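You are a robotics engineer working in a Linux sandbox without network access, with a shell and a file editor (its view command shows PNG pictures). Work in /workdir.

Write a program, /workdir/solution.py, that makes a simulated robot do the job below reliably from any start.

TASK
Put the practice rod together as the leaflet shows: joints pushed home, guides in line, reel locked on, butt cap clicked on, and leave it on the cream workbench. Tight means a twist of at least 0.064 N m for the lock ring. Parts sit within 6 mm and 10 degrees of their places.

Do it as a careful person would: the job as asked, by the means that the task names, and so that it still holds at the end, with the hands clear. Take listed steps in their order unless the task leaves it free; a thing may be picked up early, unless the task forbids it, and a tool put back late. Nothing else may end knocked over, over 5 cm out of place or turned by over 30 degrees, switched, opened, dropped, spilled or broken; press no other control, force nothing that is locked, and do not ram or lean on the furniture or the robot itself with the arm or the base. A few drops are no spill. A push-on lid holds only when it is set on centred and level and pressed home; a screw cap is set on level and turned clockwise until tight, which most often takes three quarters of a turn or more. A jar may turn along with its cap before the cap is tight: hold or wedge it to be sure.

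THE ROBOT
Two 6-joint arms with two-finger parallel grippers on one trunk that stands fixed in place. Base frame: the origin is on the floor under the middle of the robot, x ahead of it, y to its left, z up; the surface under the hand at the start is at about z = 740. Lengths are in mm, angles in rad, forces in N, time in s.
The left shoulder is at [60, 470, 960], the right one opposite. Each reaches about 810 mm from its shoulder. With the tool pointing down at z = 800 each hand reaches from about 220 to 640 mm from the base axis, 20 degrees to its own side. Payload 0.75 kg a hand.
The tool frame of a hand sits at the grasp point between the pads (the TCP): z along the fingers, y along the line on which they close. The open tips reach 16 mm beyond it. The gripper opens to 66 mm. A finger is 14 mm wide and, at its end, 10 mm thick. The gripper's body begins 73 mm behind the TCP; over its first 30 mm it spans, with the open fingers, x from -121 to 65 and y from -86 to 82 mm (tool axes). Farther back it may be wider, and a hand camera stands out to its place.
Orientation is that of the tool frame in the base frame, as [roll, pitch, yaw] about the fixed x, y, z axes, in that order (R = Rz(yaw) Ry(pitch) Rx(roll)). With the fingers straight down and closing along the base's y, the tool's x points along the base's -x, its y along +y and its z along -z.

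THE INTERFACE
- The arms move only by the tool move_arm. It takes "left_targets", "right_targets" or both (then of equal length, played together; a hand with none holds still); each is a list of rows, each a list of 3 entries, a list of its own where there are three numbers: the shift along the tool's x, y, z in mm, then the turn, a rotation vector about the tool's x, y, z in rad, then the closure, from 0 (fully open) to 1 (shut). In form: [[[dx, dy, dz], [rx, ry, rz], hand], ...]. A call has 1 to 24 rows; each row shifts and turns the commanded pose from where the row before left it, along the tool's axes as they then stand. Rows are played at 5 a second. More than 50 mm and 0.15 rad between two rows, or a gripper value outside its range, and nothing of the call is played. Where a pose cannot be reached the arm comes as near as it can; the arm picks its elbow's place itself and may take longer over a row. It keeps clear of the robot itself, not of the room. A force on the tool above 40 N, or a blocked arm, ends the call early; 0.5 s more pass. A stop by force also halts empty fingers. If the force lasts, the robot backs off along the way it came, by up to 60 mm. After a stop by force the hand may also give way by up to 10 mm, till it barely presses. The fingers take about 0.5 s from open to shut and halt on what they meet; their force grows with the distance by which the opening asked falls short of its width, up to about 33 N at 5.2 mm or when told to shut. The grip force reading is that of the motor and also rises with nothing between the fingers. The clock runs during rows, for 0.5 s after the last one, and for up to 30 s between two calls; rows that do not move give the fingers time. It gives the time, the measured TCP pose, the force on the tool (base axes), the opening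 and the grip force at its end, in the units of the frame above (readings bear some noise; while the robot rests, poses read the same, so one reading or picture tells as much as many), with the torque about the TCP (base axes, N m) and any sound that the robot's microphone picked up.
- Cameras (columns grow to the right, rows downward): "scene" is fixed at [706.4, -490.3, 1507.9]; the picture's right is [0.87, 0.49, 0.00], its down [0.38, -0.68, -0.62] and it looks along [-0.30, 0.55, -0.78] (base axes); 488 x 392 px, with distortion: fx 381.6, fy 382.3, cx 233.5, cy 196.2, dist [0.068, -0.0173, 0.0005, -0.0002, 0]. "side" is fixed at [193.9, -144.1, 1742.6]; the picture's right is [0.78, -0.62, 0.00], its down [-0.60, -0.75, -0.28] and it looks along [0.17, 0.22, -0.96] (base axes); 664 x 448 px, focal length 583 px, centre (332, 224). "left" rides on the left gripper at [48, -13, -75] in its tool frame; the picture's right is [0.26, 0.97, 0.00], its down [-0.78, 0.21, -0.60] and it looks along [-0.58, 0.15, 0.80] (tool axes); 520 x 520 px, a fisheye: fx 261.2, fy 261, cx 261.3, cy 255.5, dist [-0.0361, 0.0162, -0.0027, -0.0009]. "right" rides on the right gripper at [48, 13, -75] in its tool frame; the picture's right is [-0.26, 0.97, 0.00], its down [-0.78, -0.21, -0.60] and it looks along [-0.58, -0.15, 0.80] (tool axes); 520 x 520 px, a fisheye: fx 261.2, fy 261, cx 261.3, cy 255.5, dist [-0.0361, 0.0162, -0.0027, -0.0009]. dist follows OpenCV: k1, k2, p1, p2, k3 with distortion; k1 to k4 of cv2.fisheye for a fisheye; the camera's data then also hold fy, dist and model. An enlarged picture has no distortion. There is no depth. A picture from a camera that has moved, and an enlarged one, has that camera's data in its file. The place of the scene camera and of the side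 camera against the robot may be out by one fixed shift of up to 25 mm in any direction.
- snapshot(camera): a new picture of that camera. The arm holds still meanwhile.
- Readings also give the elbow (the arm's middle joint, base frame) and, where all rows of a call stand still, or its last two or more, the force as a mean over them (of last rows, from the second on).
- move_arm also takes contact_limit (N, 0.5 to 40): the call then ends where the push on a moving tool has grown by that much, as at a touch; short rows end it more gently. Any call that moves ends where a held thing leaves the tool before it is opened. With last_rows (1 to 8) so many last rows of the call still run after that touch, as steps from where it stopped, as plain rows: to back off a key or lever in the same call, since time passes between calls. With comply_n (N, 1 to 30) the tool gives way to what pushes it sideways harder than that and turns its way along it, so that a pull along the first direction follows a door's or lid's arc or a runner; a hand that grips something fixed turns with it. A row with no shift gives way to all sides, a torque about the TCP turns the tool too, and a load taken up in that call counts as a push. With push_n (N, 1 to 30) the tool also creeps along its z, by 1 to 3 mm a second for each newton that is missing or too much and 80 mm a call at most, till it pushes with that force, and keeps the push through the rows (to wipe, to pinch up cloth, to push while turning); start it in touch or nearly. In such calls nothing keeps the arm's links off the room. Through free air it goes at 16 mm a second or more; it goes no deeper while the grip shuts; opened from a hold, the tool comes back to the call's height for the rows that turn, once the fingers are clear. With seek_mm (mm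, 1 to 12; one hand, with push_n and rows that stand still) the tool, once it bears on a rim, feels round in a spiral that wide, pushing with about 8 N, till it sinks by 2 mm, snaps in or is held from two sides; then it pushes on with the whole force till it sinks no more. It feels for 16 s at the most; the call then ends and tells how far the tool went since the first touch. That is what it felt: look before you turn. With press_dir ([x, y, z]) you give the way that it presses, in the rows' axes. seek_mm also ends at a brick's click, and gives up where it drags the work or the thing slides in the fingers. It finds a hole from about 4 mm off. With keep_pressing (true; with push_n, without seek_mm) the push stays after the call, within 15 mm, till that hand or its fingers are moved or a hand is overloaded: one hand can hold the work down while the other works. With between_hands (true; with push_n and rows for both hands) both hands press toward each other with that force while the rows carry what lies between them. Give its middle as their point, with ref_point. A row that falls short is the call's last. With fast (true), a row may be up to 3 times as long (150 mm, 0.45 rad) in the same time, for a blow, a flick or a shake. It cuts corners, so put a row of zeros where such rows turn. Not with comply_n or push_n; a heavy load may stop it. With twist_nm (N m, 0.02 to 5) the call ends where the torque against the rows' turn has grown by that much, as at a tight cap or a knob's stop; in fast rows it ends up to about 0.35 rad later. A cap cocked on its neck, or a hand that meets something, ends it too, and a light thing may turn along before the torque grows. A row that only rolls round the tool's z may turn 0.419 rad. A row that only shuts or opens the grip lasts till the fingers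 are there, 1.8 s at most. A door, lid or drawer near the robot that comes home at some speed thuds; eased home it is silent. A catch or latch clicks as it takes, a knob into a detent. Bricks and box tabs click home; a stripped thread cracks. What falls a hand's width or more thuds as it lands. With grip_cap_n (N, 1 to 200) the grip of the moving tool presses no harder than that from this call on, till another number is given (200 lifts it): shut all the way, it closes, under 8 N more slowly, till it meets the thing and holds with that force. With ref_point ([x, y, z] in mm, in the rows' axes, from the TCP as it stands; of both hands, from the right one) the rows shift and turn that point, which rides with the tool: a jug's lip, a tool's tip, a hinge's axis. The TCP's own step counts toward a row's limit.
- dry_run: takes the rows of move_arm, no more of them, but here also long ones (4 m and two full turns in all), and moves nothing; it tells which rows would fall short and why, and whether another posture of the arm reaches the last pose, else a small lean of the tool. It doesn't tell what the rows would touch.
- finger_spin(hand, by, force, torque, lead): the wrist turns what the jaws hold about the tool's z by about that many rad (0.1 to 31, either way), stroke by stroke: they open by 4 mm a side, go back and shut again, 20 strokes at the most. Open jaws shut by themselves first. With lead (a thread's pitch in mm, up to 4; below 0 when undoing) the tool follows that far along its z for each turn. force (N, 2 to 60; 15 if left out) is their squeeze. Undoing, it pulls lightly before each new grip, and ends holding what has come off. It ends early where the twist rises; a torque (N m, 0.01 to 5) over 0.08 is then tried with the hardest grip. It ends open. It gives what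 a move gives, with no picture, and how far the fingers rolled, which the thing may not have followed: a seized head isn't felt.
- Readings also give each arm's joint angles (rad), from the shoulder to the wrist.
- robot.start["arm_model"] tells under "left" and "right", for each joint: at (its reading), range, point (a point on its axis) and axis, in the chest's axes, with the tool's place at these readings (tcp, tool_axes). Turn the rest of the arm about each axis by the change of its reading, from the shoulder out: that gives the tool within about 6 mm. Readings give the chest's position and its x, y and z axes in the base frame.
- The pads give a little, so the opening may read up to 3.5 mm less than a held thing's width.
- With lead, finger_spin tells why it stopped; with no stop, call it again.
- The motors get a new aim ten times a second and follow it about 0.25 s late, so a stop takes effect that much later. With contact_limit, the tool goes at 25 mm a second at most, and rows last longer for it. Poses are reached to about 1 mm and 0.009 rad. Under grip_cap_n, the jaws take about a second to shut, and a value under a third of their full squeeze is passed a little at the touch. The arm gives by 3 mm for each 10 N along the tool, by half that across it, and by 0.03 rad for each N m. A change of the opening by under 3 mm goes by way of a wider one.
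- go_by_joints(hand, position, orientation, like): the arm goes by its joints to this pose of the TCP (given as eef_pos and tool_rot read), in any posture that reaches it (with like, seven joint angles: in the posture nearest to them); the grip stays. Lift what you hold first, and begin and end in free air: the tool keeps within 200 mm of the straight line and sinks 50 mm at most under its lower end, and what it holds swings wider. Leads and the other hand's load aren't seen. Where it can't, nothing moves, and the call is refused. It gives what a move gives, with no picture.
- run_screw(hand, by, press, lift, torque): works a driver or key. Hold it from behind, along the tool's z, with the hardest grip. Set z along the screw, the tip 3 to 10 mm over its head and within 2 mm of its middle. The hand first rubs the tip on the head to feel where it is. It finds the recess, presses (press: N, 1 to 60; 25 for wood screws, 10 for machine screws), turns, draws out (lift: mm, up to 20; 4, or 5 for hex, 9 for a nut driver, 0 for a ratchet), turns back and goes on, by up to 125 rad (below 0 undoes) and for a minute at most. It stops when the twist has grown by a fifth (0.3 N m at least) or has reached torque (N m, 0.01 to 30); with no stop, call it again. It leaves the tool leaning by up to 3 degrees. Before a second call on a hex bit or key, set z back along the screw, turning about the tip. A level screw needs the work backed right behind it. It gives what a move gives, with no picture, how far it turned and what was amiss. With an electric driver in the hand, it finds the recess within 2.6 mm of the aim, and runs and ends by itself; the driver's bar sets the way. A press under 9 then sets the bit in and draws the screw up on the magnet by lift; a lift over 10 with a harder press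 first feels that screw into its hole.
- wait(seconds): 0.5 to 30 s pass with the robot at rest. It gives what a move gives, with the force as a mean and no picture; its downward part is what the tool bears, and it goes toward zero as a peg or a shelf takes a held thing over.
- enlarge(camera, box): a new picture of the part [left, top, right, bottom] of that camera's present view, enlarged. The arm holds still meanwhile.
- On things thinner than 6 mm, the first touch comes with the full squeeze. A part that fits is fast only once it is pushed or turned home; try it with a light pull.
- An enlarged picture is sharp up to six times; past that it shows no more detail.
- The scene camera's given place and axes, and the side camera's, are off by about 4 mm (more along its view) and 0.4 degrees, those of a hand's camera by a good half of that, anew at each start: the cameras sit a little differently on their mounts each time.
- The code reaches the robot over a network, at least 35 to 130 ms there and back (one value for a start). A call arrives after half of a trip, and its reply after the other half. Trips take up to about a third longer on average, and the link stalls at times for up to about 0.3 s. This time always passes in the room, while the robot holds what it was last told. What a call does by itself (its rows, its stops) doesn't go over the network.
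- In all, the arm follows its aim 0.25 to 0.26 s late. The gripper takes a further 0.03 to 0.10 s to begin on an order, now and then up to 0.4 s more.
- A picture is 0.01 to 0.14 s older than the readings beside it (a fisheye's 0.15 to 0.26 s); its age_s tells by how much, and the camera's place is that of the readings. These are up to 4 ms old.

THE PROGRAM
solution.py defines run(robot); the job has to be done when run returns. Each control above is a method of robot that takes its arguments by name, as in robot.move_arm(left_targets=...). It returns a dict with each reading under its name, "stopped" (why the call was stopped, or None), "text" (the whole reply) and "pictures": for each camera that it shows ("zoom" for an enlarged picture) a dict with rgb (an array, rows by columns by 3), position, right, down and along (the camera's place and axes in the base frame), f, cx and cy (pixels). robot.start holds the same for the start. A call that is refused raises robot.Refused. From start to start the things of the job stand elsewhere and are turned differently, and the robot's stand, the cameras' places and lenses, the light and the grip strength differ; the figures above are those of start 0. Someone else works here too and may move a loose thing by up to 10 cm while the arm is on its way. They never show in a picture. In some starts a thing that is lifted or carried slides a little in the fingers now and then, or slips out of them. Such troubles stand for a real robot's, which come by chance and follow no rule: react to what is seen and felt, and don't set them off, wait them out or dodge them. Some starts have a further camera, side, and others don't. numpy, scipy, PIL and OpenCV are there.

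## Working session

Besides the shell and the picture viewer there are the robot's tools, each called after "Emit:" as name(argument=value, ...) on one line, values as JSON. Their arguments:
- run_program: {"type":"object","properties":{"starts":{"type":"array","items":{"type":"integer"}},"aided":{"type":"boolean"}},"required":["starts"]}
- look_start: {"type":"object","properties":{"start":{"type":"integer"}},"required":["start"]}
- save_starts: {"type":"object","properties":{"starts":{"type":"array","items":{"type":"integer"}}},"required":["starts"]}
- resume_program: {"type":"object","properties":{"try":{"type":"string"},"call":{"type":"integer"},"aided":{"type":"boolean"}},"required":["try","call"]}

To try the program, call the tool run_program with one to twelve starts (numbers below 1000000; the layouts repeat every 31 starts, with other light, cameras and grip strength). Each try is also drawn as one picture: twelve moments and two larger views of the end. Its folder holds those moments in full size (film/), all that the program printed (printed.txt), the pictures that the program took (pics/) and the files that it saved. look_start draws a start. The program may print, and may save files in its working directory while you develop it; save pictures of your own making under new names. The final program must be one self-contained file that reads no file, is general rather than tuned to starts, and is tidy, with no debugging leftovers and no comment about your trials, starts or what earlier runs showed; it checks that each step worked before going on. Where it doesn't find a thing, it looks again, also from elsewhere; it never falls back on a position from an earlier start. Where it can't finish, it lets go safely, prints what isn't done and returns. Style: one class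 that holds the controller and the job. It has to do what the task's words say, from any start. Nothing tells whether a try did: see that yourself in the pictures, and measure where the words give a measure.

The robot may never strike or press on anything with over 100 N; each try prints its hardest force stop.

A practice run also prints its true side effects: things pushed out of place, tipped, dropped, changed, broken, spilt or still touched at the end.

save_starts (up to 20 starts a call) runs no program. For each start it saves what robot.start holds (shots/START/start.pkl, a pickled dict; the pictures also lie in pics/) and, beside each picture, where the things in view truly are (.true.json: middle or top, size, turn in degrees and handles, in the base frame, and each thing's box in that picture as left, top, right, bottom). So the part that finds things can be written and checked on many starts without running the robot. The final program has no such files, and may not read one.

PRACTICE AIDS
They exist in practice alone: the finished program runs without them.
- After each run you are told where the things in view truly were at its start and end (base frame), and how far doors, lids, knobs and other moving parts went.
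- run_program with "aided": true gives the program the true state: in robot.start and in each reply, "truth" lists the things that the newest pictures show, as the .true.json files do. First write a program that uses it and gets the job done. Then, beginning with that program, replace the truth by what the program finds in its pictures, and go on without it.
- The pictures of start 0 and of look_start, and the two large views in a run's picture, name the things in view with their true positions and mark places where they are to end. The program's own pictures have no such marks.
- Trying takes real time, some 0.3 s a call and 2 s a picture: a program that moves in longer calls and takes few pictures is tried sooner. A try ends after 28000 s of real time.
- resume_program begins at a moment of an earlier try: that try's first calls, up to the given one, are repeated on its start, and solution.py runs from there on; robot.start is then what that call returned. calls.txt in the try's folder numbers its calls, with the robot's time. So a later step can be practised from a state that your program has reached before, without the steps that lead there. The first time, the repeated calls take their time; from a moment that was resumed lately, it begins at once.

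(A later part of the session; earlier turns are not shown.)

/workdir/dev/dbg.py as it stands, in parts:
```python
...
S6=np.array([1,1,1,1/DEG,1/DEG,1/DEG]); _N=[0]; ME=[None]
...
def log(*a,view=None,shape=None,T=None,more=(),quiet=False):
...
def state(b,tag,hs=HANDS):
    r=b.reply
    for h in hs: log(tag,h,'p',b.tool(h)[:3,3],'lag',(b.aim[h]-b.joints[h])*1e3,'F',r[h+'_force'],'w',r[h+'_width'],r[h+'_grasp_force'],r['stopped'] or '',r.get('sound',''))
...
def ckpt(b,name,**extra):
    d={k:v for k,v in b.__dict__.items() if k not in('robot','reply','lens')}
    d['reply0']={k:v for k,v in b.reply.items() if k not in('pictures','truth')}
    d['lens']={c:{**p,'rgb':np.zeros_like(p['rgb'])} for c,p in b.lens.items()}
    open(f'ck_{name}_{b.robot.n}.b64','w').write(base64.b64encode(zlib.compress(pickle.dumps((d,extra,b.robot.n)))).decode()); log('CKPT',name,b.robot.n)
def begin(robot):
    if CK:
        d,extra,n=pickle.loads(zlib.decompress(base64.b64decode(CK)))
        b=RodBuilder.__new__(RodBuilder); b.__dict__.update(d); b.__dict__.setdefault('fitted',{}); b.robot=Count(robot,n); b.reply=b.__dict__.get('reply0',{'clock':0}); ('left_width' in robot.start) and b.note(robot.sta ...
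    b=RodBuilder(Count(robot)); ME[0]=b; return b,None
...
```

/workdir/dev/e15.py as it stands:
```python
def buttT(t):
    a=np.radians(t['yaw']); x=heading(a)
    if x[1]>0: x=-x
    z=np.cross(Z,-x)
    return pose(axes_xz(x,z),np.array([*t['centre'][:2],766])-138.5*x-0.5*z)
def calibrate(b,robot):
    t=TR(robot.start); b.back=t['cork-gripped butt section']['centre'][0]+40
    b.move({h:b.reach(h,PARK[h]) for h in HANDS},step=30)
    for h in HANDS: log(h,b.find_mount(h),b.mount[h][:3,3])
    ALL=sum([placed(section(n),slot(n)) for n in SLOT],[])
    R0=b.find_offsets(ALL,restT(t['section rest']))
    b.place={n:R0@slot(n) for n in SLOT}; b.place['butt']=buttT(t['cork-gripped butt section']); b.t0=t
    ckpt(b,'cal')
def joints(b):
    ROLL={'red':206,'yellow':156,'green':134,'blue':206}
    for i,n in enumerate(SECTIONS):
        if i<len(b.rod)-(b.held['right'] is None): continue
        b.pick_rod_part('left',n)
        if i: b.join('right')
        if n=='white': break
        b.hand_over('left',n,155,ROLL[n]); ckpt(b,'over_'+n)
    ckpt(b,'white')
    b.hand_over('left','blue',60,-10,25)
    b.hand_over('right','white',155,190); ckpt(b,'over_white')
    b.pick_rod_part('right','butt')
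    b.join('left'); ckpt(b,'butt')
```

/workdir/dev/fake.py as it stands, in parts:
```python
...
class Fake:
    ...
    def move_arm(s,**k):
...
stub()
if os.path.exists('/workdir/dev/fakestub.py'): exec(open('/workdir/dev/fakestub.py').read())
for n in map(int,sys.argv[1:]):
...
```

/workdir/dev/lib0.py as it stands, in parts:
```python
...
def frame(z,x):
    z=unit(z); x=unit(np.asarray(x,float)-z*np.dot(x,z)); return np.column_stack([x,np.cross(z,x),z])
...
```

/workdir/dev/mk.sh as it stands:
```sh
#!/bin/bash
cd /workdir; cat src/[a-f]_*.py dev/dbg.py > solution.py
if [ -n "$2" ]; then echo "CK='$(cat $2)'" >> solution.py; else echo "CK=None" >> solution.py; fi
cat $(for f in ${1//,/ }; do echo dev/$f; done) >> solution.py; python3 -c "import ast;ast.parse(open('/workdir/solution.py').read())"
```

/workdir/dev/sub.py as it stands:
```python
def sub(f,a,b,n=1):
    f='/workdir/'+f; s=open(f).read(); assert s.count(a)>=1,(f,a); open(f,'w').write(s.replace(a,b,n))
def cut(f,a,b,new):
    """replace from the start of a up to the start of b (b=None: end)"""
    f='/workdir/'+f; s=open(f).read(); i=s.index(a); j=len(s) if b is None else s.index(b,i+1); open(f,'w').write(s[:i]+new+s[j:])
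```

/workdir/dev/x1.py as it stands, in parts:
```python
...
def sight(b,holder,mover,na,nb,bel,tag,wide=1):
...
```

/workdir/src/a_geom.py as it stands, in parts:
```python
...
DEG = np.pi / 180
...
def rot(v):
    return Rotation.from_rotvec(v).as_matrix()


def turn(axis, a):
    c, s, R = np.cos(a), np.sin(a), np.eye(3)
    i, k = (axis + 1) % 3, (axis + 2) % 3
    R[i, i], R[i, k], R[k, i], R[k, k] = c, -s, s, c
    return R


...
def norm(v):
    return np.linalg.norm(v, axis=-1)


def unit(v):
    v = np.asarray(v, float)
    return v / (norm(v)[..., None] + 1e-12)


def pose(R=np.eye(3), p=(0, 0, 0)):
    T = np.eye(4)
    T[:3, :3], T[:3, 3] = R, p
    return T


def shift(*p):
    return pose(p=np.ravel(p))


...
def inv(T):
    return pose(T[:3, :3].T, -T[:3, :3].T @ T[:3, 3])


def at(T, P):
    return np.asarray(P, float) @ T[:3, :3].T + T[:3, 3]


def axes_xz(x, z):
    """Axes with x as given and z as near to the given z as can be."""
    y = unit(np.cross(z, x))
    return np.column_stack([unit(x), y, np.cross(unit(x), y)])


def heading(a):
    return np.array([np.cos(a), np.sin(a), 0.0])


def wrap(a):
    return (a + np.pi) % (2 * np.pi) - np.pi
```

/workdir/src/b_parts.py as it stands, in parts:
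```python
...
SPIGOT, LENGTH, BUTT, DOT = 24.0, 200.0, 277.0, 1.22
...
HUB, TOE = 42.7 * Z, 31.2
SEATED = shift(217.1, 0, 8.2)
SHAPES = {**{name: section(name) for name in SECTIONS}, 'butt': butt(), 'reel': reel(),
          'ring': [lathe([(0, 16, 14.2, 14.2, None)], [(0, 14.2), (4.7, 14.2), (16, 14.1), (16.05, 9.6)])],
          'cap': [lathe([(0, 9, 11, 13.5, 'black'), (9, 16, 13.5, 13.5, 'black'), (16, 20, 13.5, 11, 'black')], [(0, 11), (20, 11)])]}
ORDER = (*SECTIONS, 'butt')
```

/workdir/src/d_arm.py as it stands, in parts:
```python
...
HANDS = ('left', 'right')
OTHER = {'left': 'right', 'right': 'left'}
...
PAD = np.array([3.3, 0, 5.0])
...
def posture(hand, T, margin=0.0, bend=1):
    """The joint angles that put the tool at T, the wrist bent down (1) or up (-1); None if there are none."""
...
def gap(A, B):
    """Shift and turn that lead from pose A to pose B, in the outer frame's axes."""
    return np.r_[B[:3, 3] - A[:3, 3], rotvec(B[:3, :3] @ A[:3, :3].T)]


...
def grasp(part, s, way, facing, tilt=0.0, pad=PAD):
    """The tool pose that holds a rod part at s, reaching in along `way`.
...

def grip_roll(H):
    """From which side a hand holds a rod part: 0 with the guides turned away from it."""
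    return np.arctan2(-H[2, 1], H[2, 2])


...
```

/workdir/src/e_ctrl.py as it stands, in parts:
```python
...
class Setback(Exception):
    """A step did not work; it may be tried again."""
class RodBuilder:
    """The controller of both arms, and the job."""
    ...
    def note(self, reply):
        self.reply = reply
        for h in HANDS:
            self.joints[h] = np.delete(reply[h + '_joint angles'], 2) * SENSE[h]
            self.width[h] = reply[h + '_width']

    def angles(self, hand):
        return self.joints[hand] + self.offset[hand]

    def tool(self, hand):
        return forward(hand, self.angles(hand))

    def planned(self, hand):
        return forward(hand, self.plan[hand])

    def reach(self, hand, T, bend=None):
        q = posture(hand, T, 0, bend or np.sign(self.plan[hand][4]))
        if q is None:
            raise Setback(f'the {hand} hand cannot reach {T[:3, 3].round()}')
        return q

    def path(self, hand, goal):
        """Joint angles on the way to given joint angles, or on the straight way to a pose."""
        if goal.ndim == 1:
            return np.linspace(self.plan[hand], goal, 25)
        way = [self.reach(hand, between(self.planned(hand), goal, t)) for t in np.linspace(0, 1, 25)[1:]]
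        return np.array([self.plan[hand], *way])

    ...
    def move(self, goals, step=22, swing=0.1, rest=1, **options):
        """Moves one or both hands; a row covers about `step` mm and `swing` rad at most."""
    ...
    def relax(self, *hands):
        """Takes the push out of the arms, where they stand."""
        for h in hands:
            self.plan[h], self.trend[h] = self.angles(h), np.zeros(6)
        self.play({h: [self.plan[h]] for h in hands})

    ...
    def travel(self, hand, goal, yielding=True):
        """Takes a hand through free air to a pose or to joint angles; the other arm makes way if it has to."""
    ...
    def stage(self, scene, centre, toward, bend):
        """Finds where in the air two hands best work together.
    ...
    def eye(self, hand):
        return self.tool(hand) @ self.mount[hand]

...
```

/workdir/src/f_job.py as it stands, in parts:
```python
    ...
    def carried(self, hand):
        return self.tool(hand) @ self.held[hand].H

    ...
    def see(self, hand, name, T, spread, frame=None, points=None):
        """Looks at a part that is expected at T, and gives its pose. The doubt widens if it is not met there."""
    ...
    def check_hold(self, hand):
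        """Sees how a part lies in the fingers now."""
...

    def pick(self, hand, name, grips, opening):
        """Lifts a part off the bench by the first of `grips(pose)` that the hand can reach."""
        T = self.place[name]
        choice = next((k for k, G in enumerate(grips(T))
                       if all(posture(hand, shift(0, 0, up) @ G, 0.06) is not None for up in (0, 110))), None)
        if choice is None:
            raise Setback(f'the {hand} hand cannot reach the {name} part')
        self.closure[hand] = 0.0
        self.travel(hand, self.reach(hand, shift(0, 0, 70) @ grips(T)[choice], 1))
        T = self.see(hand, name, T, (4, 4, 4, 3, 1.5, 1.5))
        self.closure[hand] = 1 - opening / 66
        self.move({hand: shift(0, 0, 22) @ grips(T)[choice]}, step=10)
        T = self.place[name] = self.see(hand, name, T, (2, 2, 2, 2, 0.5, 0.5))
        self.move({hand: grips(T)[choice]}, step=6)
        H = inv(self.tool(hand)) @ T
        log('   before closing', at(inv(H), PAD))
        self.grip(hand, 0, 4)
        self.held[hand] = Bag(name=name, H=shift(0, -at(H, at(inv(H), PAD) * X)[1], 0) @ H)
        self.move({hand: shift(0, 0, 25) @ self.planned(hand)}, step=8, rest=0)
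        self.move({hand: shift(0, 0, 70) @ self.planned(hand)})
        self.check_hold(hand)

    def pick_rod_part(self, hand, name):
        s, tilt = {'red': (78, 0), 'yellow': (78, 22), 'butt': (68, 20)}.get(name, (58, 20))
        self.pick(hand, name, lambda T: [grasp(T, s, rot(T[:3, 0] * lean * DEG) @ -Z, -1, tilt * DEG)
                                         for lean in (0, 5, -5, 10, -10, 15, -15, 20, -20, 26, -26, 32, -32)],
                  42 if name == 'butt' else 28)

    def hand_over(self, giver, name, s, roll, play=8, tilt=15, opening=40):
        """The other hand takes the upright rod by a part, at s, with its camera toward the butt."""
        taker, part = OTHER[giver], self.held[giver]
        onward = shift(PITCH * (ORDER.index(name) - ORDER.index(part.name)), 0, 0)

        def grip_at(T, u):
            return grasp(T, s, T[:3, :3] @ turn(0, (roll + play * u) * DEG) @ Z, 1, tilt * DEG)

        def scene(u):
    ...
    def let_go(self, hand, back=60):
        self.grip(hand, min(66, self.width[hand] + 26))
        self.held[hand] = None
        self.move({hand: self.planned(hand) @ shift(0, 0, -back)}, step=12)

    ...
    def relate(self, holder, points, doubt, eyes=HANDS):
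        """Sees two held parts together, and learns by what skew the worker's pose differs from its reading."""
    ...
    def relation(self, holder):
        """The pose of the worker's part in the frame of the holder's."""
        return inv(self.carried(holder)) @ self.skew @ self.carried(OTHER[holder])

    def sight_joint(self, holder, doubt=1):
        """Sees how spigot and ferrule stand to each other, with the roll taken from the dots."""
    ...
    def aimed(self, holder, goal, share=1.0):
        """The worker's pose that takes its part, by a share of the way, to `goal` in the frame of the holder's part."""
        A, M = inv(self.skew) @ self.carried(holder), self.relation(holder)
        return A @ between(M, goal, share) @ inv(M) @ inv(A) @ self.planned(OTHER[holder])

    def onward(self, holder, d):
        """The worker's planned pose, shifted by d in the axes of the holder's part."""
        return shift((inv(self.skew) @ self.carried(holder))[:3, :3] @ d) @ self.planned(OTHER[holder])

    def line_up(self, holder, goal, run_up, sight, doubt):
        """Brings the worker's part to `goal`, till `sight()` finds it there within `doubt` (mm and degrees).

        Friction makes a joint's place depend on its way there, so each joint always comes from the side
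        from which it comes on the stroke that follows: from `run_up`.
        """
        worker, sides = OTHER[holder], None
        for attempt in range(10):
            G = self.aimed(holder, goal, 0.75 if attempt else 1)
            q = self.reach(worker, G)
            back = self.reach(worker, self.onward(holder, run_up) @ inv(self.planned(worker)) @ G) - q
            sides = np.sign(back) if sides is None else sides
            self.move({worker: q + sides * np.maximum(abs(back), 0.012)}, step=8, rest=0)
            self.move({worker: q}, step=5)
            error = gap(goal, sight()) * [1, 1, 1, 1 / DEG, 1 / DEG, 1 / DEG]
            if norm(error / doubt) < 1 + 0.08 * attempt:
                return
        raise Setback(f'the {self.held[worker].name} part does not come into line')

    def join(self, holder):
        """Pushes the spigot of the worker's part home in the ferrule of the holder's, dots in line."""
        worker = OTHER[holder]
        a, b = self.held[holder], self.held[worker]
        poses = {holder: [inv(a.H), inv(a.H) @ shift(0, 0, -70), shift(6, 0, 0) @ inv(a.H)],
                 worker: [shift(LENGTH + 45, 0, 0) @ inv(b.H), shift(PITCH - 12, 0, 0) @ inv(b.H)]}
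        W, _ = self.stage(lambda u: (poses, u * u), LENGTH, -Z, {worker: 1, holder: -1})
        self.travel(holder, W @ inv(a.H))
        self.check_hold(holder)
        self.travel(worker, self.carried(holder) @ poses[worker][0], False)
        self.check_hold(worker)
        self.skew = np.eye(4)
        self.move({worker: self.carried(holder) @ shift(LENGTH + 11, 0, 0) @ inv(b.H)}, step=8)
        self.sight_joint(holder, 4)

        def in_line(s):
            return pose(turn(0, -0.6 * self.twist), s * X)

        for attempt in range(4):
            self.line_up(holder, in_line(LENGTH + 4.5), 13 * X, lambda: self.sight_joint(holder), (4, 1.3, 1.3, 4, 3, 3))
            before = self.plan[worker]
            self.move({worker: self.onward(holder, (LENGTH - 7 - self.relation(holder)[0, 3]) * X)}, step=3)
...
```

```bash
cd /workdir; cat > src/g_fit.py <<'EOF'

    # ------------------------------------------------------ reel, ring, cap

    def heard_click(self):
        return any(word in self.reply['text'].partition('heard')[2] for word in ('snap', 'click'))

    def sight_reel(self, doubt=1):
        self.relate('left', ([150 * X, 250 * X + 80 * Z], [-TOE * X, TOE * X]), doubt)
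        M = self.relation('left')
        log('   reel', gap(SEATED, M) * S6, 'toe', at(M, -TOE * X) - at(SEATED, -TOE * X))
        return M

    def fit_reel(self):
        """Lays the reel's foot on the seat of the upright rod, and slides its toe under the hood till it clicks."""
        butt, reel = self.held['left'], self.held['right']
        poses = {'left': [inv(butt.H)],
                 'right': [shift(20, 0, 35) @ SEATED @ inv(reel.H), shift(-15, 0, -5) @ SEATED @ inv(reel.H),
                           SEATED @ inv(reel.H) @ shift(0, 0, -70)]}
        self.meet(poses, 190, -Z, shift(16, 0, 12) @ SEATED)
        self.sight_reel(4)
        for aside in (0, 1.2, -1.2, 0, 2.2, -2.2):
            self.line_up('left', shift(9, aside, 1) @ SEATED, 13 * X + 3 * Z, self.sight_reel, (4, 0.8, 1.5, 2.5, 1.5, 3), -TOE)
            before, clicked = self.plan['right'], False
            self.move({'right': self.onward('left', (SEATED[0, 3] - self.relation('left')[0, 3]) * X - 3 * Z)}, step=3)
            for push in range(8):
                clicked |= self.heard_click()
                short = self.sight_reel(1.3)[0, 3] - SEATED[0, 3]
                if clicked or push > 1 and short > 5:
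                    break
                self.move({'right': self.onward('left', -5 * X - Z * (push < 1))}, step=3)
            if clicked or short < 1.2:
                self.relax(*HANDS)
                if abs(self.sight_reel(1.5)[0, 3] - SEATED[0, 3]) < 1.8:
                    self.fitted['reel'] = SEATED
                    self.let_go('right', 55)
                    return
            log('REEL BLOCKED')
            self.move({'right': before}, step=5)
            self.sight_reel(1.5)
        raise Setback('the reel does not click under the hood')

    def sight_end(self, doubt=1):
        around = [(x, y, z) for x in (0, 18) for y in (-14, 14) for z in (-14, 14)]
        self.relate('left', ([235 * X, BUTT * X], around), doubt, ['right'])
        M = self.relation('left')
        log('   end', M[:3, 3], 'dir', M[1:3, 0] / DEG)
        return M

    def coaxial(self, s):
        """The right hand's ring or cap on the rod's axis, its mouth at s, rolled as it is."""
        return pose(axes_xz(X, self.relation('left')[:3, 2]), s * X)

    def thread_on(self):
        """Leads the ring or the cap over the end of the butt."""
        butt, part = self.held['left'], self.held['right']

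        def poses(u):
            return {'left': [inv(butt.H)], 'right': [shift(s, 0, 0) @ pose(turn(0, 2 * u)) @ inv(part.H) for s in (325, 238)]}, 0

        W, u = self.stage(poses, 230, unit([0, -1, -0.3]), {'right': 1, 'left': -1})
        self.approach('left', W, poses(u)[0]['right'][0], shift(300, 0, 0) @ pose(turn(0, 2 * u)))
        self.sight_end(4)
        for attempt in range(4):
            self.line_up('left', self.coaxial(BUTT + 6), 13 * X, self.sight_end, (4, 1.2, 1.2, 90, 2.5, 2.5))
            before = self.plan['right']
            self.move({'right': self.onward('left', (BUTT - 10 - self.relation('left')[0, 3]) * X)}, step=3)
            M = self.sight_end()
            if M[0, 3] < BUTT - 3.5 and norm(M[1:3, 3]) < 3:
                return
            log('END MISSED')
            self.move({'right': before}, step=5)
            self.sight_end(1.5)
        raise Setback(f'the {part.name} does not go over the end of the butt')

    def roll(self, hand, by, step, **options):
        """Rolls a hand about its own axis. Tells whether that was stopped."""
        count = int(np.ceil(abs(by) / step))
        row = [[0, 0, 0], [0, 0, by / count], self.closure[hand]]
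        self.note(self.robot.move_arm(**{hand + '_targets': [row] * count}, **options))
        self.aim[hand], self.plan[hand] = (q + by * np.eye(6)[5] for q in (self.aim[hand], self.plan[hand]))
        log('   roll', by, self.joints[hand][5], bool(self.reply['stopped']), 'Mz %.3f' % (self.reply[hand + '_moment'] @ self.tool(hand)[:3, 2]))
        return bool(self.reply['stopped'])

    def regrip_ring(self, stopped):
        """Opens the fingers, rolls them back, and takes the ring anew. Gives the place of the ring's mouth."""
        self.grip('right', 44)
        if stopped:
            self.aim['right'], self.plan['right'], self.trend['right'] = self.joints['right'], self.angles('right'), np.zeros(6)
        ring = self.relation('left')
        self.roll('right', -2.5 - self.plan['right'][5], 0.4)
        self.held['right'].H = GRIP['ring']
        s = self.sight_end(2)[0, 3]
        off = self.held['right'].H[:3, 3] - GRIP['ring'][:3, 3]
        log('   off', off)
        self.move({'right': self.planned('right') @ shift(0.7 * off)}, step=3)
        self.held['right'].H = shift(-0.7 * off) @ self.held['right'].H
        self.grip('right', 0, 4)
        return s

    def fit_ring(self):
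        """Screws the ring over the heel of the reel's foot, till the wrist feels it tight."""
        self.thread_on()
        for s in (258, THREAD - 2, THREAD - 5):
            self.move({'right': self.aimed('left', self.coaxial(s), 0.9)}, step=4)
            if self.sight_end()[0, 3] < THREAD + 1.2:
                break
        self.move({'right': self.onward('left', -3 * X)}, step=3)
        turned = self.plan['right'][5]
        self.roll('right', min(2.4, 2.6 - turned), 0.2, twist_nm=0.1)
        stopped, tight = bool(self.reply['stopped']), 0
        for stroke in range(12):
            s = self.regrip_ring(stopped)
            if s > LOCKED + 2.4:
                stopped = self.roll('right', 4.8, 0.2, twist_nm=0.1)
                continue
            start, again = grip_roll(self.held['left'].H), stopped
            for part in range(6):
                stopped = self.roll('right', *((0.6, 0.025) if again else (0.9, 0.1)), twist_nm=0.1)
                self.check_hold('left')
                if stopped or abs(wrap(grip_roll(self.held['left'].H) - start)) > 12 * DEG:
                    stopped = True
                    break
            if again and stopped and s < LOCKED + 1.2:
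                self.fitted['ring'] = shift(LOCKED, 0, 0)
                self.grip('right', 44)
                self.relax('right')
                self.let_go('right', 60)
                return
        raise Setback('the lock ring does not get tight')

    def fit_cap(self):
        """Presses the cap on till it clicks."""
        self.thread_on()
        for push in range(10):
            self.move({'right': self.onward('left', -4 * X), 'left': shift(2 * self.carried('left')[:3, 0]) @ self.planned('left')}, step=3)
            clicked = self.heard_click()
            state(self, 'cap')
            self.sight_end(1.5)
            if clicked:
                break
        self.relax(*HANDS)
        self.sight_end(1.5)
        self.let_go('right', 50)
EOF
python3 - <<'EOF'
import sys; sys.path.insert(0,'/workdir/dev')
from sub import *
sub('dev/mk.sh','[a-f]','[a-m]')
sub('src/b_parts.py',"SEATED = shift(217.1, 0, 8.2)\n","SEATED = shift(217.1, 0, 8.2)\nTHREAD, LOCKED = 249.7, 243.7\n")
sub('src/d_arm.py',"def grip_roll(H):","""CORE = {'reel': HUB + 4 * Y, 'ring': 15 * X, 'cap': 16 * X}
GRIP = {'ring': pose(axes_xz(-Z, X), (PAD[2] + 15) * Z)}


def grasp_from_above(name, part, yaw, lean):
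    \"\"\"The tool pose that holds the lying reel, or the standing ring or cap.\"\"\"
    R = axes_xz(turn(2, yaw) @ -part[:3, 2] * [1, 1, 0], -Z) @ turn(1, lean)
    return pose(R, at(part, CORE[name]) - R @ (PAD * [name == 'reel', 0, 1]))


def grip_roll(H):""")
cut('src/f_job.py',"    def pick(self","    def hand_over(",'''    def pick(self, hand, name):
        """Lifts a part off the bench, by the first of its grips that the hand can reach."""
        T = self.place[name]
        grip = next((G for G in grips(name) if all(posture(hand, shift(0, 0, up) @ G(T), 0.06) is not None for up in (0, 100))), None)
        if grip is None:
            raise Setback(f'the {hand} hand cannot reach the {name} part')
        opening, hover = {'butt': (42, 22), 'reel': (66, 34), 'ring': (44, 22), 'cap': (44, 22)}.get(name, (28, 22))
        core = at(inv(T) @ grip(T), PAD) * X if name in ORDER else CORE[name]
        turns = np.array({'reel': (1, 12, 1), 'ring': (0.01, 1, 1), 'cap': (0.01, 1, 1)}.get(name, (4, 1.5, 1.5)))
        self.closure[hand] = 0.0
        self.travel(hand, self.reach(hand, shift(0, 0, 72) @ grip(T), 1))
        T = self.see(hand, name, T, (5, 5, 5, *turns), T @ shift(core))
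        self.closure[hand] = 1 - opening / 66
        self.move({hand: shift(0, 0, hover) @ grip(T)}, step=10)
        for attempt in range(3):
            T = self.place[name] = self.see(hand, name, T, (2, 2, 2, *turns / 2.5), T @ shift(core))
            off = (grip(T) - self.tool(hand))[:3, 3]
            log('   off', off @ self.tool(hand)[:3, :3])
            if abs(off @ self.tool(hand)[:3, 1]) < (1 if name == 'reel' else 2.5):
                break
            self.move({hand: shift(0.8 * off * [1, 1, 0]) @ self.planned(hand)}, step=4)
        self.move({hand: shift(0, 0, off[2]) @ self.planned(hand) if name == 'reel' else grip(T)}, step=6)
        H = inv(self.tool(hand)) @ T
        log('   before closing', at(H, core))
        self.grip(hand, 0, 4)
        self.held[hand] = Bag(name=name, H=shift(0, -at(H, core)[1], 0) @ H)
        self.move({hand: shift(0, 0, 25) @ self.planned(hand)}, step=8, rest=0)
        self.move({hand: shift(0, 0, 65) @ self.planned(hand)})
        self.check_hold(hand)

''')
sub('src/d_arm.py',"def grip_roll(H):",'''def grips(name):
    """The ways to pick a part up, the best first: each gives the tool's pose from the part's."""
    if name in ORDER:
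        s, tilt = {'red': (78, 0), 'yellow': (78, 22), 'butt': (68, 20)}.get(name, (58, 20))
        return [lambda T, lean=lean: grasp(T, s, rot(T[:3, 0] * lean * DEG) @ -Z, -1, tilt * DEG)
                for lean in (0, 5, -5, 10, -10, 15, -15, 20, -20, 26, -26, 32, -32)]
    yaws = (0, 15, -15, 30, -30) if name == 'reel' else (0, 30, -30, 60, -60, 90, -90, 120, -120)
    return [lambda T, yaw=yaw, lean=lean: grasp_from_above(name, T, yaw * DEG, lean * DEG)
            for lean in ((0,) if name == 'ring' else (0, 5, -5, 10, -10, 15, -15, 20, -20, 25, -25)) for yaw in yaws]


def grip_roll(H):''')
sub('src/f_job.py',"def line_up(self, holder, goal, run_up, sight, doubt):","def line_up(self, holder, goal, run_up, sight, doubt, tip=0):")
sub('src/f_job.py',"error = gap(goal, sight()) * [","error = gap(goal @ shift(tip, 0, 0), sight() @ shift(tip, 0, 0)) * [")
cut('src/f_job.py',"        W, _ = self.stage(lambda u: (poses, u * u), LENGTH","        self.sight_joint(holder, 4)","""        W, _ = self.stage(lambda u: (poses, u * u), LENGTH, -Z, {worker: 1, holder: -1})
        self.approach(holder, W, poses[worker][0], shift(LENGTH + 11, 0, 0))
""")
sub('src/f_job.py',"    def join(self, holder):",'''    def approach(self, holder, W, waiting, near):
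        """Takes the holder's part to W, and the worker's by way of a waiting pose to `near`, both in that part's frame."""
        worker = OTHER[holder]
        self.travel(holder, W @ inv(self.held[holder].H))
        self.check_hold(holder)
        self.travel(worker, self.carried(holder) @ waiting, False)
        self.check_hold(worker)
        self.skew = np.eye(4)
        self.move({worker: self.carried(holder) @ near @ inv(self.held[worker].H)}, step=8)

    def join(self, holder):''')
sub('src/g_fit.py',"        self.meet(poses, 190, -Z, shift(16, 0, 12) @ SEATED)\n","""        W, _ = self.stage(lambda u: (poses, u * u), 190, -Z, {'right': 1, 'left': -1})
        self.approach('left', W, poses['right'][0], shift(16, 0, 12) @ SEATED)
""")
sub('src/g_fit.py',"        ring = self.relation('left')\n","")
sub('dev/e15.py',"b.pick_rod_part(","b.pick(",5)
EOF
cat > dev/e18.py <<'EOF'
def lying(t):
    r=t['small fly reel']; pv=[v for k,v in t.items() if 'spool' in k][0]['pivot']; d=np.subtract(r['centre'][:2],pv[:2]); z=-heading(np.arctan2(d[1],d[0]))
    return pose(np.column_stack([np.cross(Z,z),Z,z]),np.array([*pv[:2],757])-HUB[2]*z)
def places(b):
    t=b.t0; b.place['reel']=lying(t)
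    for n,k in (('ring','lock ring'),('cap','butt cap')): b.place[n]=pose(axes_xz(Z,X),[*t[k]['centre'][:2],740])
def fittings(b):
    for n,f in (('reel',b.fit_reel),('ring',b.fit_ring),('cap',b.fit_cap)):
        if n in b.fitted: continue
        if not b.held['right']: b.pick('right',n); ckpt(b,n+'up')
        f(); ckpt(b,n+'on')
def main(robot):
    b,k=begin(robot)
    if not k: calibrate(b,robot)
    places(b)
    if not b.held['left']:
        b.rod=['butt']
        b.pick('right','butt')
        b.hand_over('right','butt',135,-45,15,15,50); ckpt(b,'cork')
    fittings(b)
EOF
dev/mk.sh e15.py,e18.py; cd dev; cat > fakestub.py <<'EOF'
def _ring(s):
    s.thread_on(); s.fitted['ring']=shift(LOCKED,0,0); s.move({'right':s.aimed('left',s.coaxial(244))}); s.let_go('right',60)
RodBuilder.fit_ring=_ring
RodBuilder.heard_click=lambda s:True
EOF
timeout 500 python3 fake.py 4 1 2>&1 | tail -12
```

```text
4 ok sim 235 calls 93 cpu 5 stages ['1.63', '1.24', '1.63', '0.66'] yield 4
CRASH Setback('the right hand cannot reach the cap part')
1 Setback('the right hand cannot reach the cap part') sim 188 calls 75 cpu 3 stages ['1.51', '0.93', '1.63'] yield 2
```

```bash
cd /workdir; python3 - <<'EOF'
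import sys; sys.path.insert(0,'/workdir/dev')
from sub import *
sub('src/g_fit.py',"""        self.move({'right': self.planned('right') @ shift(0.7 * off)}, step=3)
        self.held['right'].H = shift(-0.7 * off) @ self.held['right'].H
""","""        if norm(off) > 1.5:
            self.move({'right': self.planned('right') @ shift(0.7 * off)}, step=3)
            self.held['right'].H = shift(-0.7 * off) @ self.held['right'].H
""")
EOF
dev/mk.sh e15.py,e18.py; cd dev; timeout 550 python3 fake.py $(seq 0 30) 2>&1 | grep -v CRASH | cut -c1-120
```

```text
0 Setback('the right hand cannot reach the ring part') sim 152 calls 57 cpu 3 stages ['1.64', '0.90'] yield 1
1 Setback('the right hand cannot reach the cap part') sim 188 calls 75 cpu 3 stages ['1.51', '0.93', '1.63'] yield 2
2 Setback('the right hand cannot reach the ring part') sim 146 calls 56 cpu 2 stages ['1.61', '1.18'] yield 2
3 ok sim 231 calls 93 cpu 3 stages ['1.62', '1.37', '1.51', '0.63'] yield 2
4 ok sim 235 calls 93 cpu 3 stages ['1.63', '1.24', '1.63', '0.66'] yield 4
5 ok sim 238 calls 97 cpu 4 stages ['1.54', '1.00', '1.33', '0.89'] yield 2
6 Setback('the right hand cannot reach the reel part') sim 103 calls 37 cpu 2 stages ['1.50'] yield 0
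7 Setback('the right hand cannot reach the ring part') sim 154 calls 56 cpu 2 stages ['1.60', '1.00'] yield 0
8 ok sim 228 calls 92 cpu 3 stages ['1.78', '1.10', '1.41', '0.75'] yield 1
9 Setback('the right hand cannot reach the ring part') sim 156 calls 56 cpu 3 stages ['1.57', '0.97'] yield 2
10 Setback('the right hand cannot reach the ring part') sim 154 calls 56 cpu 3 stages ['1.57', '1.18'] yield 2
11 ok sim 235 calls 95 cpu 4 stages ['1.73', '1.14', '1.65', '0.66'] yield 3
12 Setback('the right hand cannot reach the butt part') sim 73 calls 19 cpu 1 stages [] yield 0
13 Setback('the right hand cannot reach the butt part') sim 67 calls 19 cpu 1 stages [] yield 0
14 Setback('the right hand cannot reach the reel part') sim 111 calls 39 cpu 2 stages ['1.60'] yield 0
15 Setback('the right hand cannot reach the reel part') sim 109 calls 39 cpu 3 stages ['1.58'] yield 0
16 Setback('the right hand cannot reach the ring part') sim 157 calls 56 cpu 3 stages ['1.60', '1.18'] yield 2
17 Setback('the right hand cannot reach the butt part') sim 68 calls 19 cpu 2 stages [] yield 0
18 Setback('the right hand cannot reach the ring part') sim 158 calls 56 cpu 3 stages ['1.58', '1.54'] yield 2
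19 Setback('the right hand cannot reach the butt part') sim 64 calls 19 cpu 1 stages [] yield 0
20 Setback('the right hand cannot reach the butt part') sim 63 calls 18 cpu 1 stages [] yield 0
21 Setback('the right hand cannot reach the ring part') sim 163 calls 58 cpu 3 stages ['1.66', '1.17'] yield 2
22 ok sim 239 calls 94 cpu 5 stages ['1.52', '0.95', '1.64', '0.82'] yield 1
23 ok sim 234 calls 97 cpu 6 stages ['1.57', '1.29', '1.44', '0.92'] yield 4
24 Setback('the right hand cannot reach the reel part') sim 112 calls 36 cpu 3 stages ['1.55'] yield 0
25 ok sim 232 calls 96 cpu 5 stages ['1.59', '0.93', '1.74', '0.88'] yield 5
26 Setback('the right hand cannot reach the reel part') sim 117 calls 40 cpu 1 stages ['1.60'] yield 0
27 Setback('the right hand cannot reach the ring part') sim 153 calls 58 cpu 4 stages ['1.65', '1.16'] yield 2
28 ok sim 233 calls 94 cpu 5 stages ['1.55', '1.21', '1.79', '0.95'] yield 3
29 Setback('the right hand cannot reach the ring part') sim 159 calls 60 cpu 2 stages ['1.56', '1.63'] yield 2
30 ok sim 234 calls 96 cpu 4 stages ['1.70', '1.39', '1.71', '0.72'] yield 4
```

Emit:
run_program(starts=[3,5], aided=true)

```text
start 3: the program ran to its end; ended at 173 s after 76 calls; force stops 0; side effects: practice butt is still touched; practice reel is still touched; practice reel spool is still touched; picture: runs/031_start3/film.png
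truly, at the start (base frame, mm): cream workbench top [575.0, 30.0, 740.0], turned -90.0 degrees; red-banded rod section middle [509.0, 208.0, 764.0], turned -78.0 degrees; yellow-banded rod section middle [449.0, 196.0, 764.0], turned 97.0 degrees; green-banded rod section middle [575.0, 216.0, 765.0], turned -81.0 degrees; blue-banded rod section middle [479.0, 201.0, 758.0], turned 9.0 degrees; white-banded rod section middle [554.0, 213.0, 766.0], turned 100.0 degrees; cork-gripped butt section middle [576.0, -197.0, 766.0], turned -85.0 degrees; small fly reel middle [407.0, 23.0, 758.0], turned 171.0 degrees; lock ring middle [469.0, -116.0, 748.0], turned -176.0 degrees; butt cap middle [473.0, -227.0, 750.0], turned -73.0 degrees; blue small fly reel spool middle [402.0, 19.0, 775.0], turned to 0.0 degrees (shut 0.0, open 360.0); section rest middle [512.0, 206.0, 754.0], turned -81.0 degrees; grip rest middle [575.0, -187.0, 752.0], turned -86.0 degrees; leaflet middle [755.0, 12.0, 873.0], turned -83.0 degrees
truly, at the end (base frame, mm): cream workbench top [575.0, 30.0, 740.0], turned -90.0 degrees; red-banded rod section middle [509.0, 208.0, 764.0], turned -78.0 degrees; yellow-banded rod section middle [449.0, 196.0, 764.0], turned 97.0 degrees; green-banded rod section middle [575.0, 216.0, 765.0], turned -81.0 degrees; blue-banded rod section middle [479.0, 201.0, 758.0], turned 9.0 degrees; white-banded rod section middle [554.0, 213.0, 766.0], turned 100.0 degrees; cork-gripped butt section middle [412.0, 23.0, 1019.0], turned 132.0 degrees; small fly reel middle [348.0, -16.0, 912.0], turned 125.0 degrees; lock ring middle [469.0, -116.0, 748.0], turned -176.0 degrees; butt cap middle [473.0, -227.0, 750.0], turned -73.0 degrees; blue small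 fly reel spool middle [352.0, -33.0, 910.0], turned to -0.1 degrees (shut 0.0, open 360.0); blue small fly reel drag knob middle [335.0, -7.0, 912.0], turned to 0.0 degrees (shut 0.0, open 300.0); grip rest middle [574.0, -188.0, 752.0], turned -85.0 degrees; section rest middle [512.0, 206.0, 754.0], turned -81.0 degrees; leaflet middle [755.0, 12.0, 873.0], turned -83.0 degrees
truly, parts that move: blue small fly reel spool turns from 0 (shut) to 360 (open) degrees: 0 at the start, 0 to 0 on the way, 0 at the end; blue small fly reel drag knob turns from 0 (shut) to 300 (open) degrees: 0 at the start, 0 to 0 on the way, 0 at the end; blue small fly reel spool turns from 0 (shut) to 360 (open) degrees: -0 at the start, -0 to -0 on the way, -0 at the end; blue small fly reel drag knob turns from 0 (shut) to 300 (open) degrees: 0 at the start, 0 to 0 on the way, 0 at the end; blue small fly reel spool turns from 0 (shut) to 360 (open) degrees: -0 at the start, -0 to -0 on the way, -0 at the end; blue small fly reel drag knob turns from 0 (shut) to 300 (open) degrees: 0 at the start, 0 to 0 on the way, 0 at the end; blue small fly reel spool turns from 0 (shut) to 360 (open) degrees: 0 at the start, 0 to 0 on the way, 0 at the end; blue small fly reel drag knob turns from 0 (shut) to 300 (open) degrees: 0 at the start, 0 to 0 on the way, 0 at the end
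CRASH Setback('the reel part is not where it was')

start 5: the program ran to its end; ended at 466 s after 291 calls; force stops 0; side effects: practice butt is still touched; picture: runs/031_start5/film.png
truly, at the start (base frame, mm): cream workbench top [675.0, -20.0, 740.0], turned -90.0 degrees; red-banded rod section middle [539.0, 255.0, 764.0], turned -79.0 degrees; yellow-banded rod section middle [479.0, 244.0, 764.0], turned 97.0 degrees; green-banded rod section middle [605.0, 262.0, 765.0], turned -82.0 degrees; blue-banded rod section middle [509.0, 248.0, 758.0], turned 8.0 degrees; white-banded rod section middle [583.0, 259.0, 766.0], turned 100.0 degrees; cork-gripped butt section middle [687.0, -274.0, 766.0], turned -74.0 degrees; small fly reel middle [588.0, -67.0, 758.0], turned 130.0 degrees; lock ring middle [452.0, -265.0, 748.0], turned -102.0 degrees; butt cap middle [469.0, -72.0, 750.0], turned 49.0 degrees; section rest middle [542.0, 253.0, 754.0], turned -82.0 degrees; blue small fly reel spool middle [581.0, -67.0, 775.0], turned to 0.0 degrees (shut 0.0, open 360.0)
truly, at the end (base frame, mm): cream workbench top [675.0, -20.0, 740.0], turned -90.0 degrees; red-banded rod section middle [539.0, 255.0, 764.0], turned -79.0 degrees; yellow-banded rod section middle [479.0, 244.0, 764.0], turned 97.0 degrees; green-banded rod section middle [605.0, 262.0, 765.0], turned -82.0 degrees; blue-banded rod section middle [509.0, 248.0, 758.0], turned 8.0 degrees; white-banded rod section middle [583.0, 259.0, 766.0], turned 100.0 degrees; cork-gripped butt section middle [422.0, 103.0, 1013.0], turned -173.0 degrees; small fly reel middle [433.0, 13.0, 1022.0], turned -177.0 degrees; lock ring middle [411.0, -2.0, 971.0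], turned 165.0 degrees; butt cap middle [409.0, -24.0, 962.0], turned 136.0 degrees; blue small fly reel drag knob middle [421.0, 10.0, 1033.0], turned to 0.0 degrees (shut 0.0, open 300.0); blue small fly reel spool middle [450.0, 10.0, 1021.0], turned to 0.3 degrees (shut 0.0, open 360.0); section rest middle [542.0, 253.0, 754.0], turned -82.0 degrees; grip rest middle [686.0, -265.0, 752.0], turned -75.0 degrees
truly, parts that move: blue small fly reel spool turns from 0 (shut) to 360 (open) degrees: 0 at the start, 0 to 0 on the way, 0 at the end; blue small fly reel drag knob turns from 0 (shut) to 300 (open) degrees: 0 at the start, 0 to 0 on the way, 0 at the end; blue small fly reel spool turns from 0 (shut) to 360 (open) degrees: -0 at the start, -0 to -0 on the way, -0 at the end; blue small fly reel drag knob turns from 0 (shut) to 300 (open) degrees: 0 at the start, 0 to 0 on the way, 0 at the end; blue small fly reel spool turns from 0 (shut) to 360 (open) degrees: -0 at the start, -0 to -0 on the way, -0 at the end; blue small fly reel drag knob turns from 0 (shut) to 300 (open) degrees: 0 at the start, 0 to 0 on the way, 0 at the end; blue small fly reel spool turns from 0 (shut) to 360 (open) degrees: -0.1 at the start, -0.1 to -0.1 on the way, -0.1 at the end; blue small fly reel drag knob turns from 0 (shut) to 300 (open) degrees: 0 at the start, 0 to 0 on the way, 0 at the end
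```

```bash
cd /workdir; for r in runs/031*; do echo == $r; grep -E "  reel|  end|roll|SOUND|CKPT|BLOCK|MISS|CRASH|Error|Setback|  off|cap right|held at" $r/log.txt | cut -c1-130 | tail -n +4; done
```

```text
== runs/031_start3
 104.0     held at [64.53 -3.75 -0.51] dir [-0.94  0.03 -0.34] g 90.44 w 17.00
 113.2     held at [64.19 -4.07 -0.33] dir [-0.94  0.03 -0.34] g 88.79 w 17.00
 131.7     held at [143.73  -0.35  -0.45] dir [0.96 0.01 0.28] g -46.16 w 24.20
 131.7  CKPT cork 57
 146.8     off [-4.03  0.42 37.05]
 154.0     held at [-0.13  5.29 42.64] dir [-0.    1.    0.01] g 94.98 w 60.90
 154.0  CKPT reelup 68
 158.5     held at [143.56  -0.58  -0.59] dir [0.96 0.01 0.28] g -45.57 w 23.90
 173.1  CRASH Traceback (most recent call last):
    raise Setback(f'the {name} part is not where it was')
<run_path>.Setback: the reel part is not where it was
== runs/031_start5
 103.2     off [-8.03 -8.33 16.77]
 104.9     off [-7.99 -8.44 16.65]
 112.4     held at [63.7   4.67  0.91] dir [-0.92  0.05 -0.38] g 110.75 w 16.60
 121.9     held at [63.78  6.74  1.06] dir [-0.94  0.04 -0.34] g 109.72 w 16.60
 138.7     held at [142.07  -1.16  -0.81] dir [0.97 0.   0.26] g -48.00 w 24.20
 138.7  CKPT cork 63
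 153.3     off [-15.26   3.6   33.12]
 154.8     off [-15.26   1.15  31.8 ]
 156.3     off [-15.24   0.88  31.82]
 163.1     held at [-0.4   6.77 42.51] dir [-0.45  0.87 -0.22] g 111.10 w 60.50
 163.1  CKPT reelup 78
 165.1     held at [142.17  -0.83  -0.67] dir [0.96 0.   0.27] g -48.17 w 24.20
 180.4     held at [-0.42  6.99 42.28] dir [-0.45  0.87 -0.22] g 110.99 w 60.50
 182.1     reel [10.86 -4.15  9.74 -0.8  -0.51 -0.47] toe [10.86 -3.89  9.46]
 185.9     reel [10.66 -0.27  1.15  0.4   0.08 -0.32] toe [10.66 -0.1   1.19]
 188.8     reel [ 3.74 -0.41 -0.01  0.5  -0.27 -0.12] toe [ 3.74 -0.34 -0.16]
 191.1     reel [ 3.86 -0.49  0.4   0.84 -0.97 -0.2 ] toe [ 3.86 -0.37 -0.13]
 193.6     reel [ 3.69 -0.76  0.59  1.05 -1.46  0.15] toe [ 3.7  -0.84 -0.21]
 195.9     reel [ 3.7  -0.34  1.46  1.12 -2.81  0.8 ] toe [ 3.74 -0.75 -0.08]
 198.3     reel [ 3.65 -0.47  1.77  0.92 -3.45  1.18] toe [ 3.72 -1.1  -0.11]
 201.0     reel [ 3.68 -0.48  2.36  0.77 -4.48  1.41] toe [ 3.79 -1.23 -0.08]
 203.9     reel [ 3.06 -1.23  2.19  0.39 -4.94  1.84] toe [ 3.19 -2.23 -0.5 ]
 206.9     reel [ 3.07 -1.59  2.47  0.19 -5.59  1.92] toe [ 3.24 -2.63 -0.57]
 209.8  REEL BLOCKED
 213.2     reel [13.18  3.99  3.54  0.28 -2.3   4.81] toe [13.31  1.37  2.28]
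 217.2     reel [10.94  3.37  1.52  0.22 -0.97  0.48] toe [10.95  3.11  0.99]
 221.4     reel [ 8.07  2.3   1.36  0.23 -0.37  0.13] toe [8.07 2.23 1.16]
 225.3     reel [ 8.08  0.27  0.27  0.09  0.48 -1.69] toe [8.1  1.19 0.54]
 227.8     reel [ 1.62  0.23 -0.55 -0.23  0.07 -1.64] toe [ 1.63  1.13 -0.52]
 230.1     reel [ 0.88  0.17 -0.27 -0.14 -0.59 -1.62] toe [ 0.89  1.05 -0.59]
 232.4  SOUND snap ['heard: snap']
 232.4     reel [-0.34  1.07 -0.4   0.09 -0.41 -0.36] toe [-0.34  1.27 -0.62]
 234.7     reel [-0.59  0.71 -0.62 -0.05 -0.27  0.13] toe [-0.59  0.64 -0.77]
 239.4  CKPT reelon 146
 249.6     off [ 2.77 -2.62 24.83]
 251.1     off [-0.99 -0.67 24.25]
 257.3     held at [15.06 -0.06 -3.5 ] dir [-0.    0.02 -1.  ] g 86.27 w 27.80
 257.3  CKPT ringup 158
 263.1     held at [142.52  -0.43  -0.57] dir [ 0.98 -0.    0.19] g -47.08 w 24.00
 268.8     held at [14.86 -0.05 -3.43] dir [-0.02  0.01 -1.  ] g 22.85 w 27.80
 270.6     end [299.69  -0.07   4.92] dir [0.86 1.83]
 273.4     end [280.33   1.27   0.46] dir [-0.75 -0.03]
 276.4     end [278.33   0.72   0.46] dir [-0.75 -0.19]
 279.3     end [281.32   0.25  -0.55] dir [-0.39 -0.09]
 281.5     end [264.8    0.05  -1.93] dir [-0.32 -0.92]
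 283.1     end [261.23  -1.2    0.19] dir [0.01 0.35]
 285.4     end [259.11  -0.31   1.88] dir [-1.1  -0.74]
 287.7     end [248.46   0.57  -0.67] dir [ 0.73 -0.69]
 293.0     roll 2.40 2.10 False Mz -0.018
 297.4     roll -4.66 -2.53 False Mz -0.064
 297.4     end [240.     1.47   4.06] dir [1.19 3.38]
 297.4     off [-5.52  1.84 -4.39]
 304.9     roll 0.90 -1.66 False Mz -0.024
 304.9     held at [142.56  -0.61  -0.63] dir [0.99 0.   0.17] g -45.68 w 23.90
 307.9     roll 0.90 -0.75 False Mz -0.050
 307.9     held at [142.41  -0.83  -0.79] dir [ 0.98 -0.02  0.19] g -45.61 w 23.80
 310.9     roll 0.90 0.15 False Mz -0.029
 310.9     held at [142.23  -1.07  -1.05] dir [ 0.97 -0.02  0.22] g -45.91 w 24.00
 313.9     roll 0.90 1.04 False Mz 0.012
 313.9     held at [142.26  -0.94  -0.91] dir [ 0.97 -0.01  0.25] g -45.80 w 24.10
 316.9     roll 0.90 1.94 False Mz -0.041
 316.9     held at [142.27  -0.69  -0.8 ] dir [0.97 0.01 0.26] g -44.45 w 24.10
 319.7     roll 0.90 2.84 False Mz -0.018
 319.7     held at [142.24  -1.14  -0.94] dir [0.97 0.02 0.23] g -43.74 w 24.00
 324.9     roll -5.40 -2.53 False Mz -0.029
 324.9     end [247.52   0.09   0.65] dir [-0.08  0.91]
 324.9     off [  4.62  -0.43 -10.71]
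 334.5     roll 4.80 2.22 False Mz -0.016
 338.9     roll -4.79 -2.54 False Mz -0.024
 338.9     end [246.68   0.03   0.9 ] dir [ 0.26 -3.92]
 338.9     off [-2.48 -0.99 -2.81]
 349.8     roll 4.80 2.24 False Mz -0.010
 354.4     roll -4.80 -2.53 False Mz 0.013
 354.4     end [245.43  -0.6    0.29] dir [1.71 1.27]
 354.4     off [ 2.53 -3.2  -0.53]
 360.6     roll 0.90 -1.66 False Mz -0.030
 360.6     held at [142.3   -0.87  -0.82] dir [0.98 0.   0.22] g -40.20 w 23.60
 363.7     roll 0.90 -0.75 False Mz -0.061
 363.7     held at [142.27  -0.77  -0.75] dir [0.98 0.01 0.21] g -39.89 w 23.60
 366.6     roll 0.90 0.15 False Mz -0.039
 366.6     held at [142.28  -0.73  -0.73] dir [0.98 0.01 0.21] g -39.67 w 23.60
 369.4     roll 0.90 1.05 False Mz -0.061
 369.4     held at [142.24  -0.96  -0.94] dir [0.98 0.01 0.21] g -39.79 w 23.60
 372.2     roll 0.90 1.94 False Mz -0.034
 372.2     held at [142.26  -0.94  -0.91] dir [0.98 0.01 0.21] g -39.76 w 23.60
 375.1     roll 0.90 2.85 False Mz -0.008
 375.1     held at [142.3   -0.86  -0.83] dir [0.98 0.01 0.21] g -39.69 w 23.60
 380.1     roll -5.40 -2.53 False Mz 0.001
 380.1     end [243.47   0.8    1.58] dir [-0.17  1.02]
 380.1     off [-0.1   1.47  1.44]
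 385.9     roll 0.90 -1.66 False Mz -0.037
 385.9     held at [142.28  -0.74  -0.73] dir [0.98 0.01 0.21] g -39.21 w 23.60
 388.9     roll 0.90 -0.76 False Mz -0.047
 388.9     held at [142.29  -0.79  -0.76] dir [0.98 0.01 0.21] g -39.23 w 23.60
 392.3     roll 0.90 0.02 True Mz 0.148
 392.3     held at [142.26  -0.83  -0.83] dir [0.98 0.01 0.2 ] g -38.21 w 23.60
 396.3     roll -2.56 -2.54 False Mz -0.024
 396.3     end [243.48   0.11   0.56] dir [-0.07  1.21]
 396.3     off [-0.41 -0.19 -0.  ]
 399.6     roll 0.60 -2.53 True Mz 0.046
 399.6     held at [142.31  -0.68  -0.67] dir [0.98 0.01 0.2 ] g -37.52 w 23.60
 405.1  CKPT ringon 250
 422.2     off [ 3.29  1.9  28.27]
 428.5     held at [21.39 -0.16  0.62] dir [-0.01  0.01 -1.  ] g 64.71 w 25.40
 428.5  CKPT capup 263
 432.5     held at [141.19   0.26   0.52] dir [1.   0.01 0.08] g -37.93 w 23.70
 441.2     held at [21.56 -0.19  0.49] dir [-0.02  0.01 -1.  ] g 36.57 w 25.40
 442.8     end [295.85   1.97  11.56] dir [1.85 0.72]
 446.1     end [280.69  -0.09  -1.62] dir [ 0.38 -0.2 ]
 449.7     end [282.26  -0.23   0.44] dir [0.23 0.35]
 452.4     end [272.52  -0.15   0.44] dir [-0.2 -1.5]
 454.4  cap right p [396.01 -38.97 961.41] lag [  9.34   8.69 -13.03   2.28  -5.76  -1.09] F [-5.2, -8.6, -2.7] w 25.40 31.60  
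 454.4     end [264.2   -0.25  -0.14] dir [-0.29 -2.04]
 456.4  cap right p [399.59 -37.87 962.54] lag [ 15.03  20.41 -16.68  -4.19  -5.38  -2.13] F [-6.7, -12.3, 1.0] w 25.40 31.90  
 456.4     end [264.88  -0.05  -0.06] dir [-1.93 -2.39]
 458.3  cap right p [402.64 -36.32 962.45] lag [ 21.74  26.44 -15.21  -2.7   -8.02  -5.34] F [-6.6, -13.5, 2.1] w 25.40 31.60  
 458.3     end [264.06  -0.12  -0.19] dir [-2.99 -2.71]
 460.2  SOUND snap ['heard: snap']
 460.2  cap right p [403.3  -33.39 958.41] lag [ 24.46  24.05 -16.66   1.74  -6.67  -5.66] F [-7.1, -16.9, 1.4] w 25.40 31.90  
 460.2     end [263.26  -0.32  -0.42] dir [-3.22 -1.07]
 462.0     end [265.09   0.    -0.06] dir [-2.72 -0.14]
 465.9  CKPT capon 291
```

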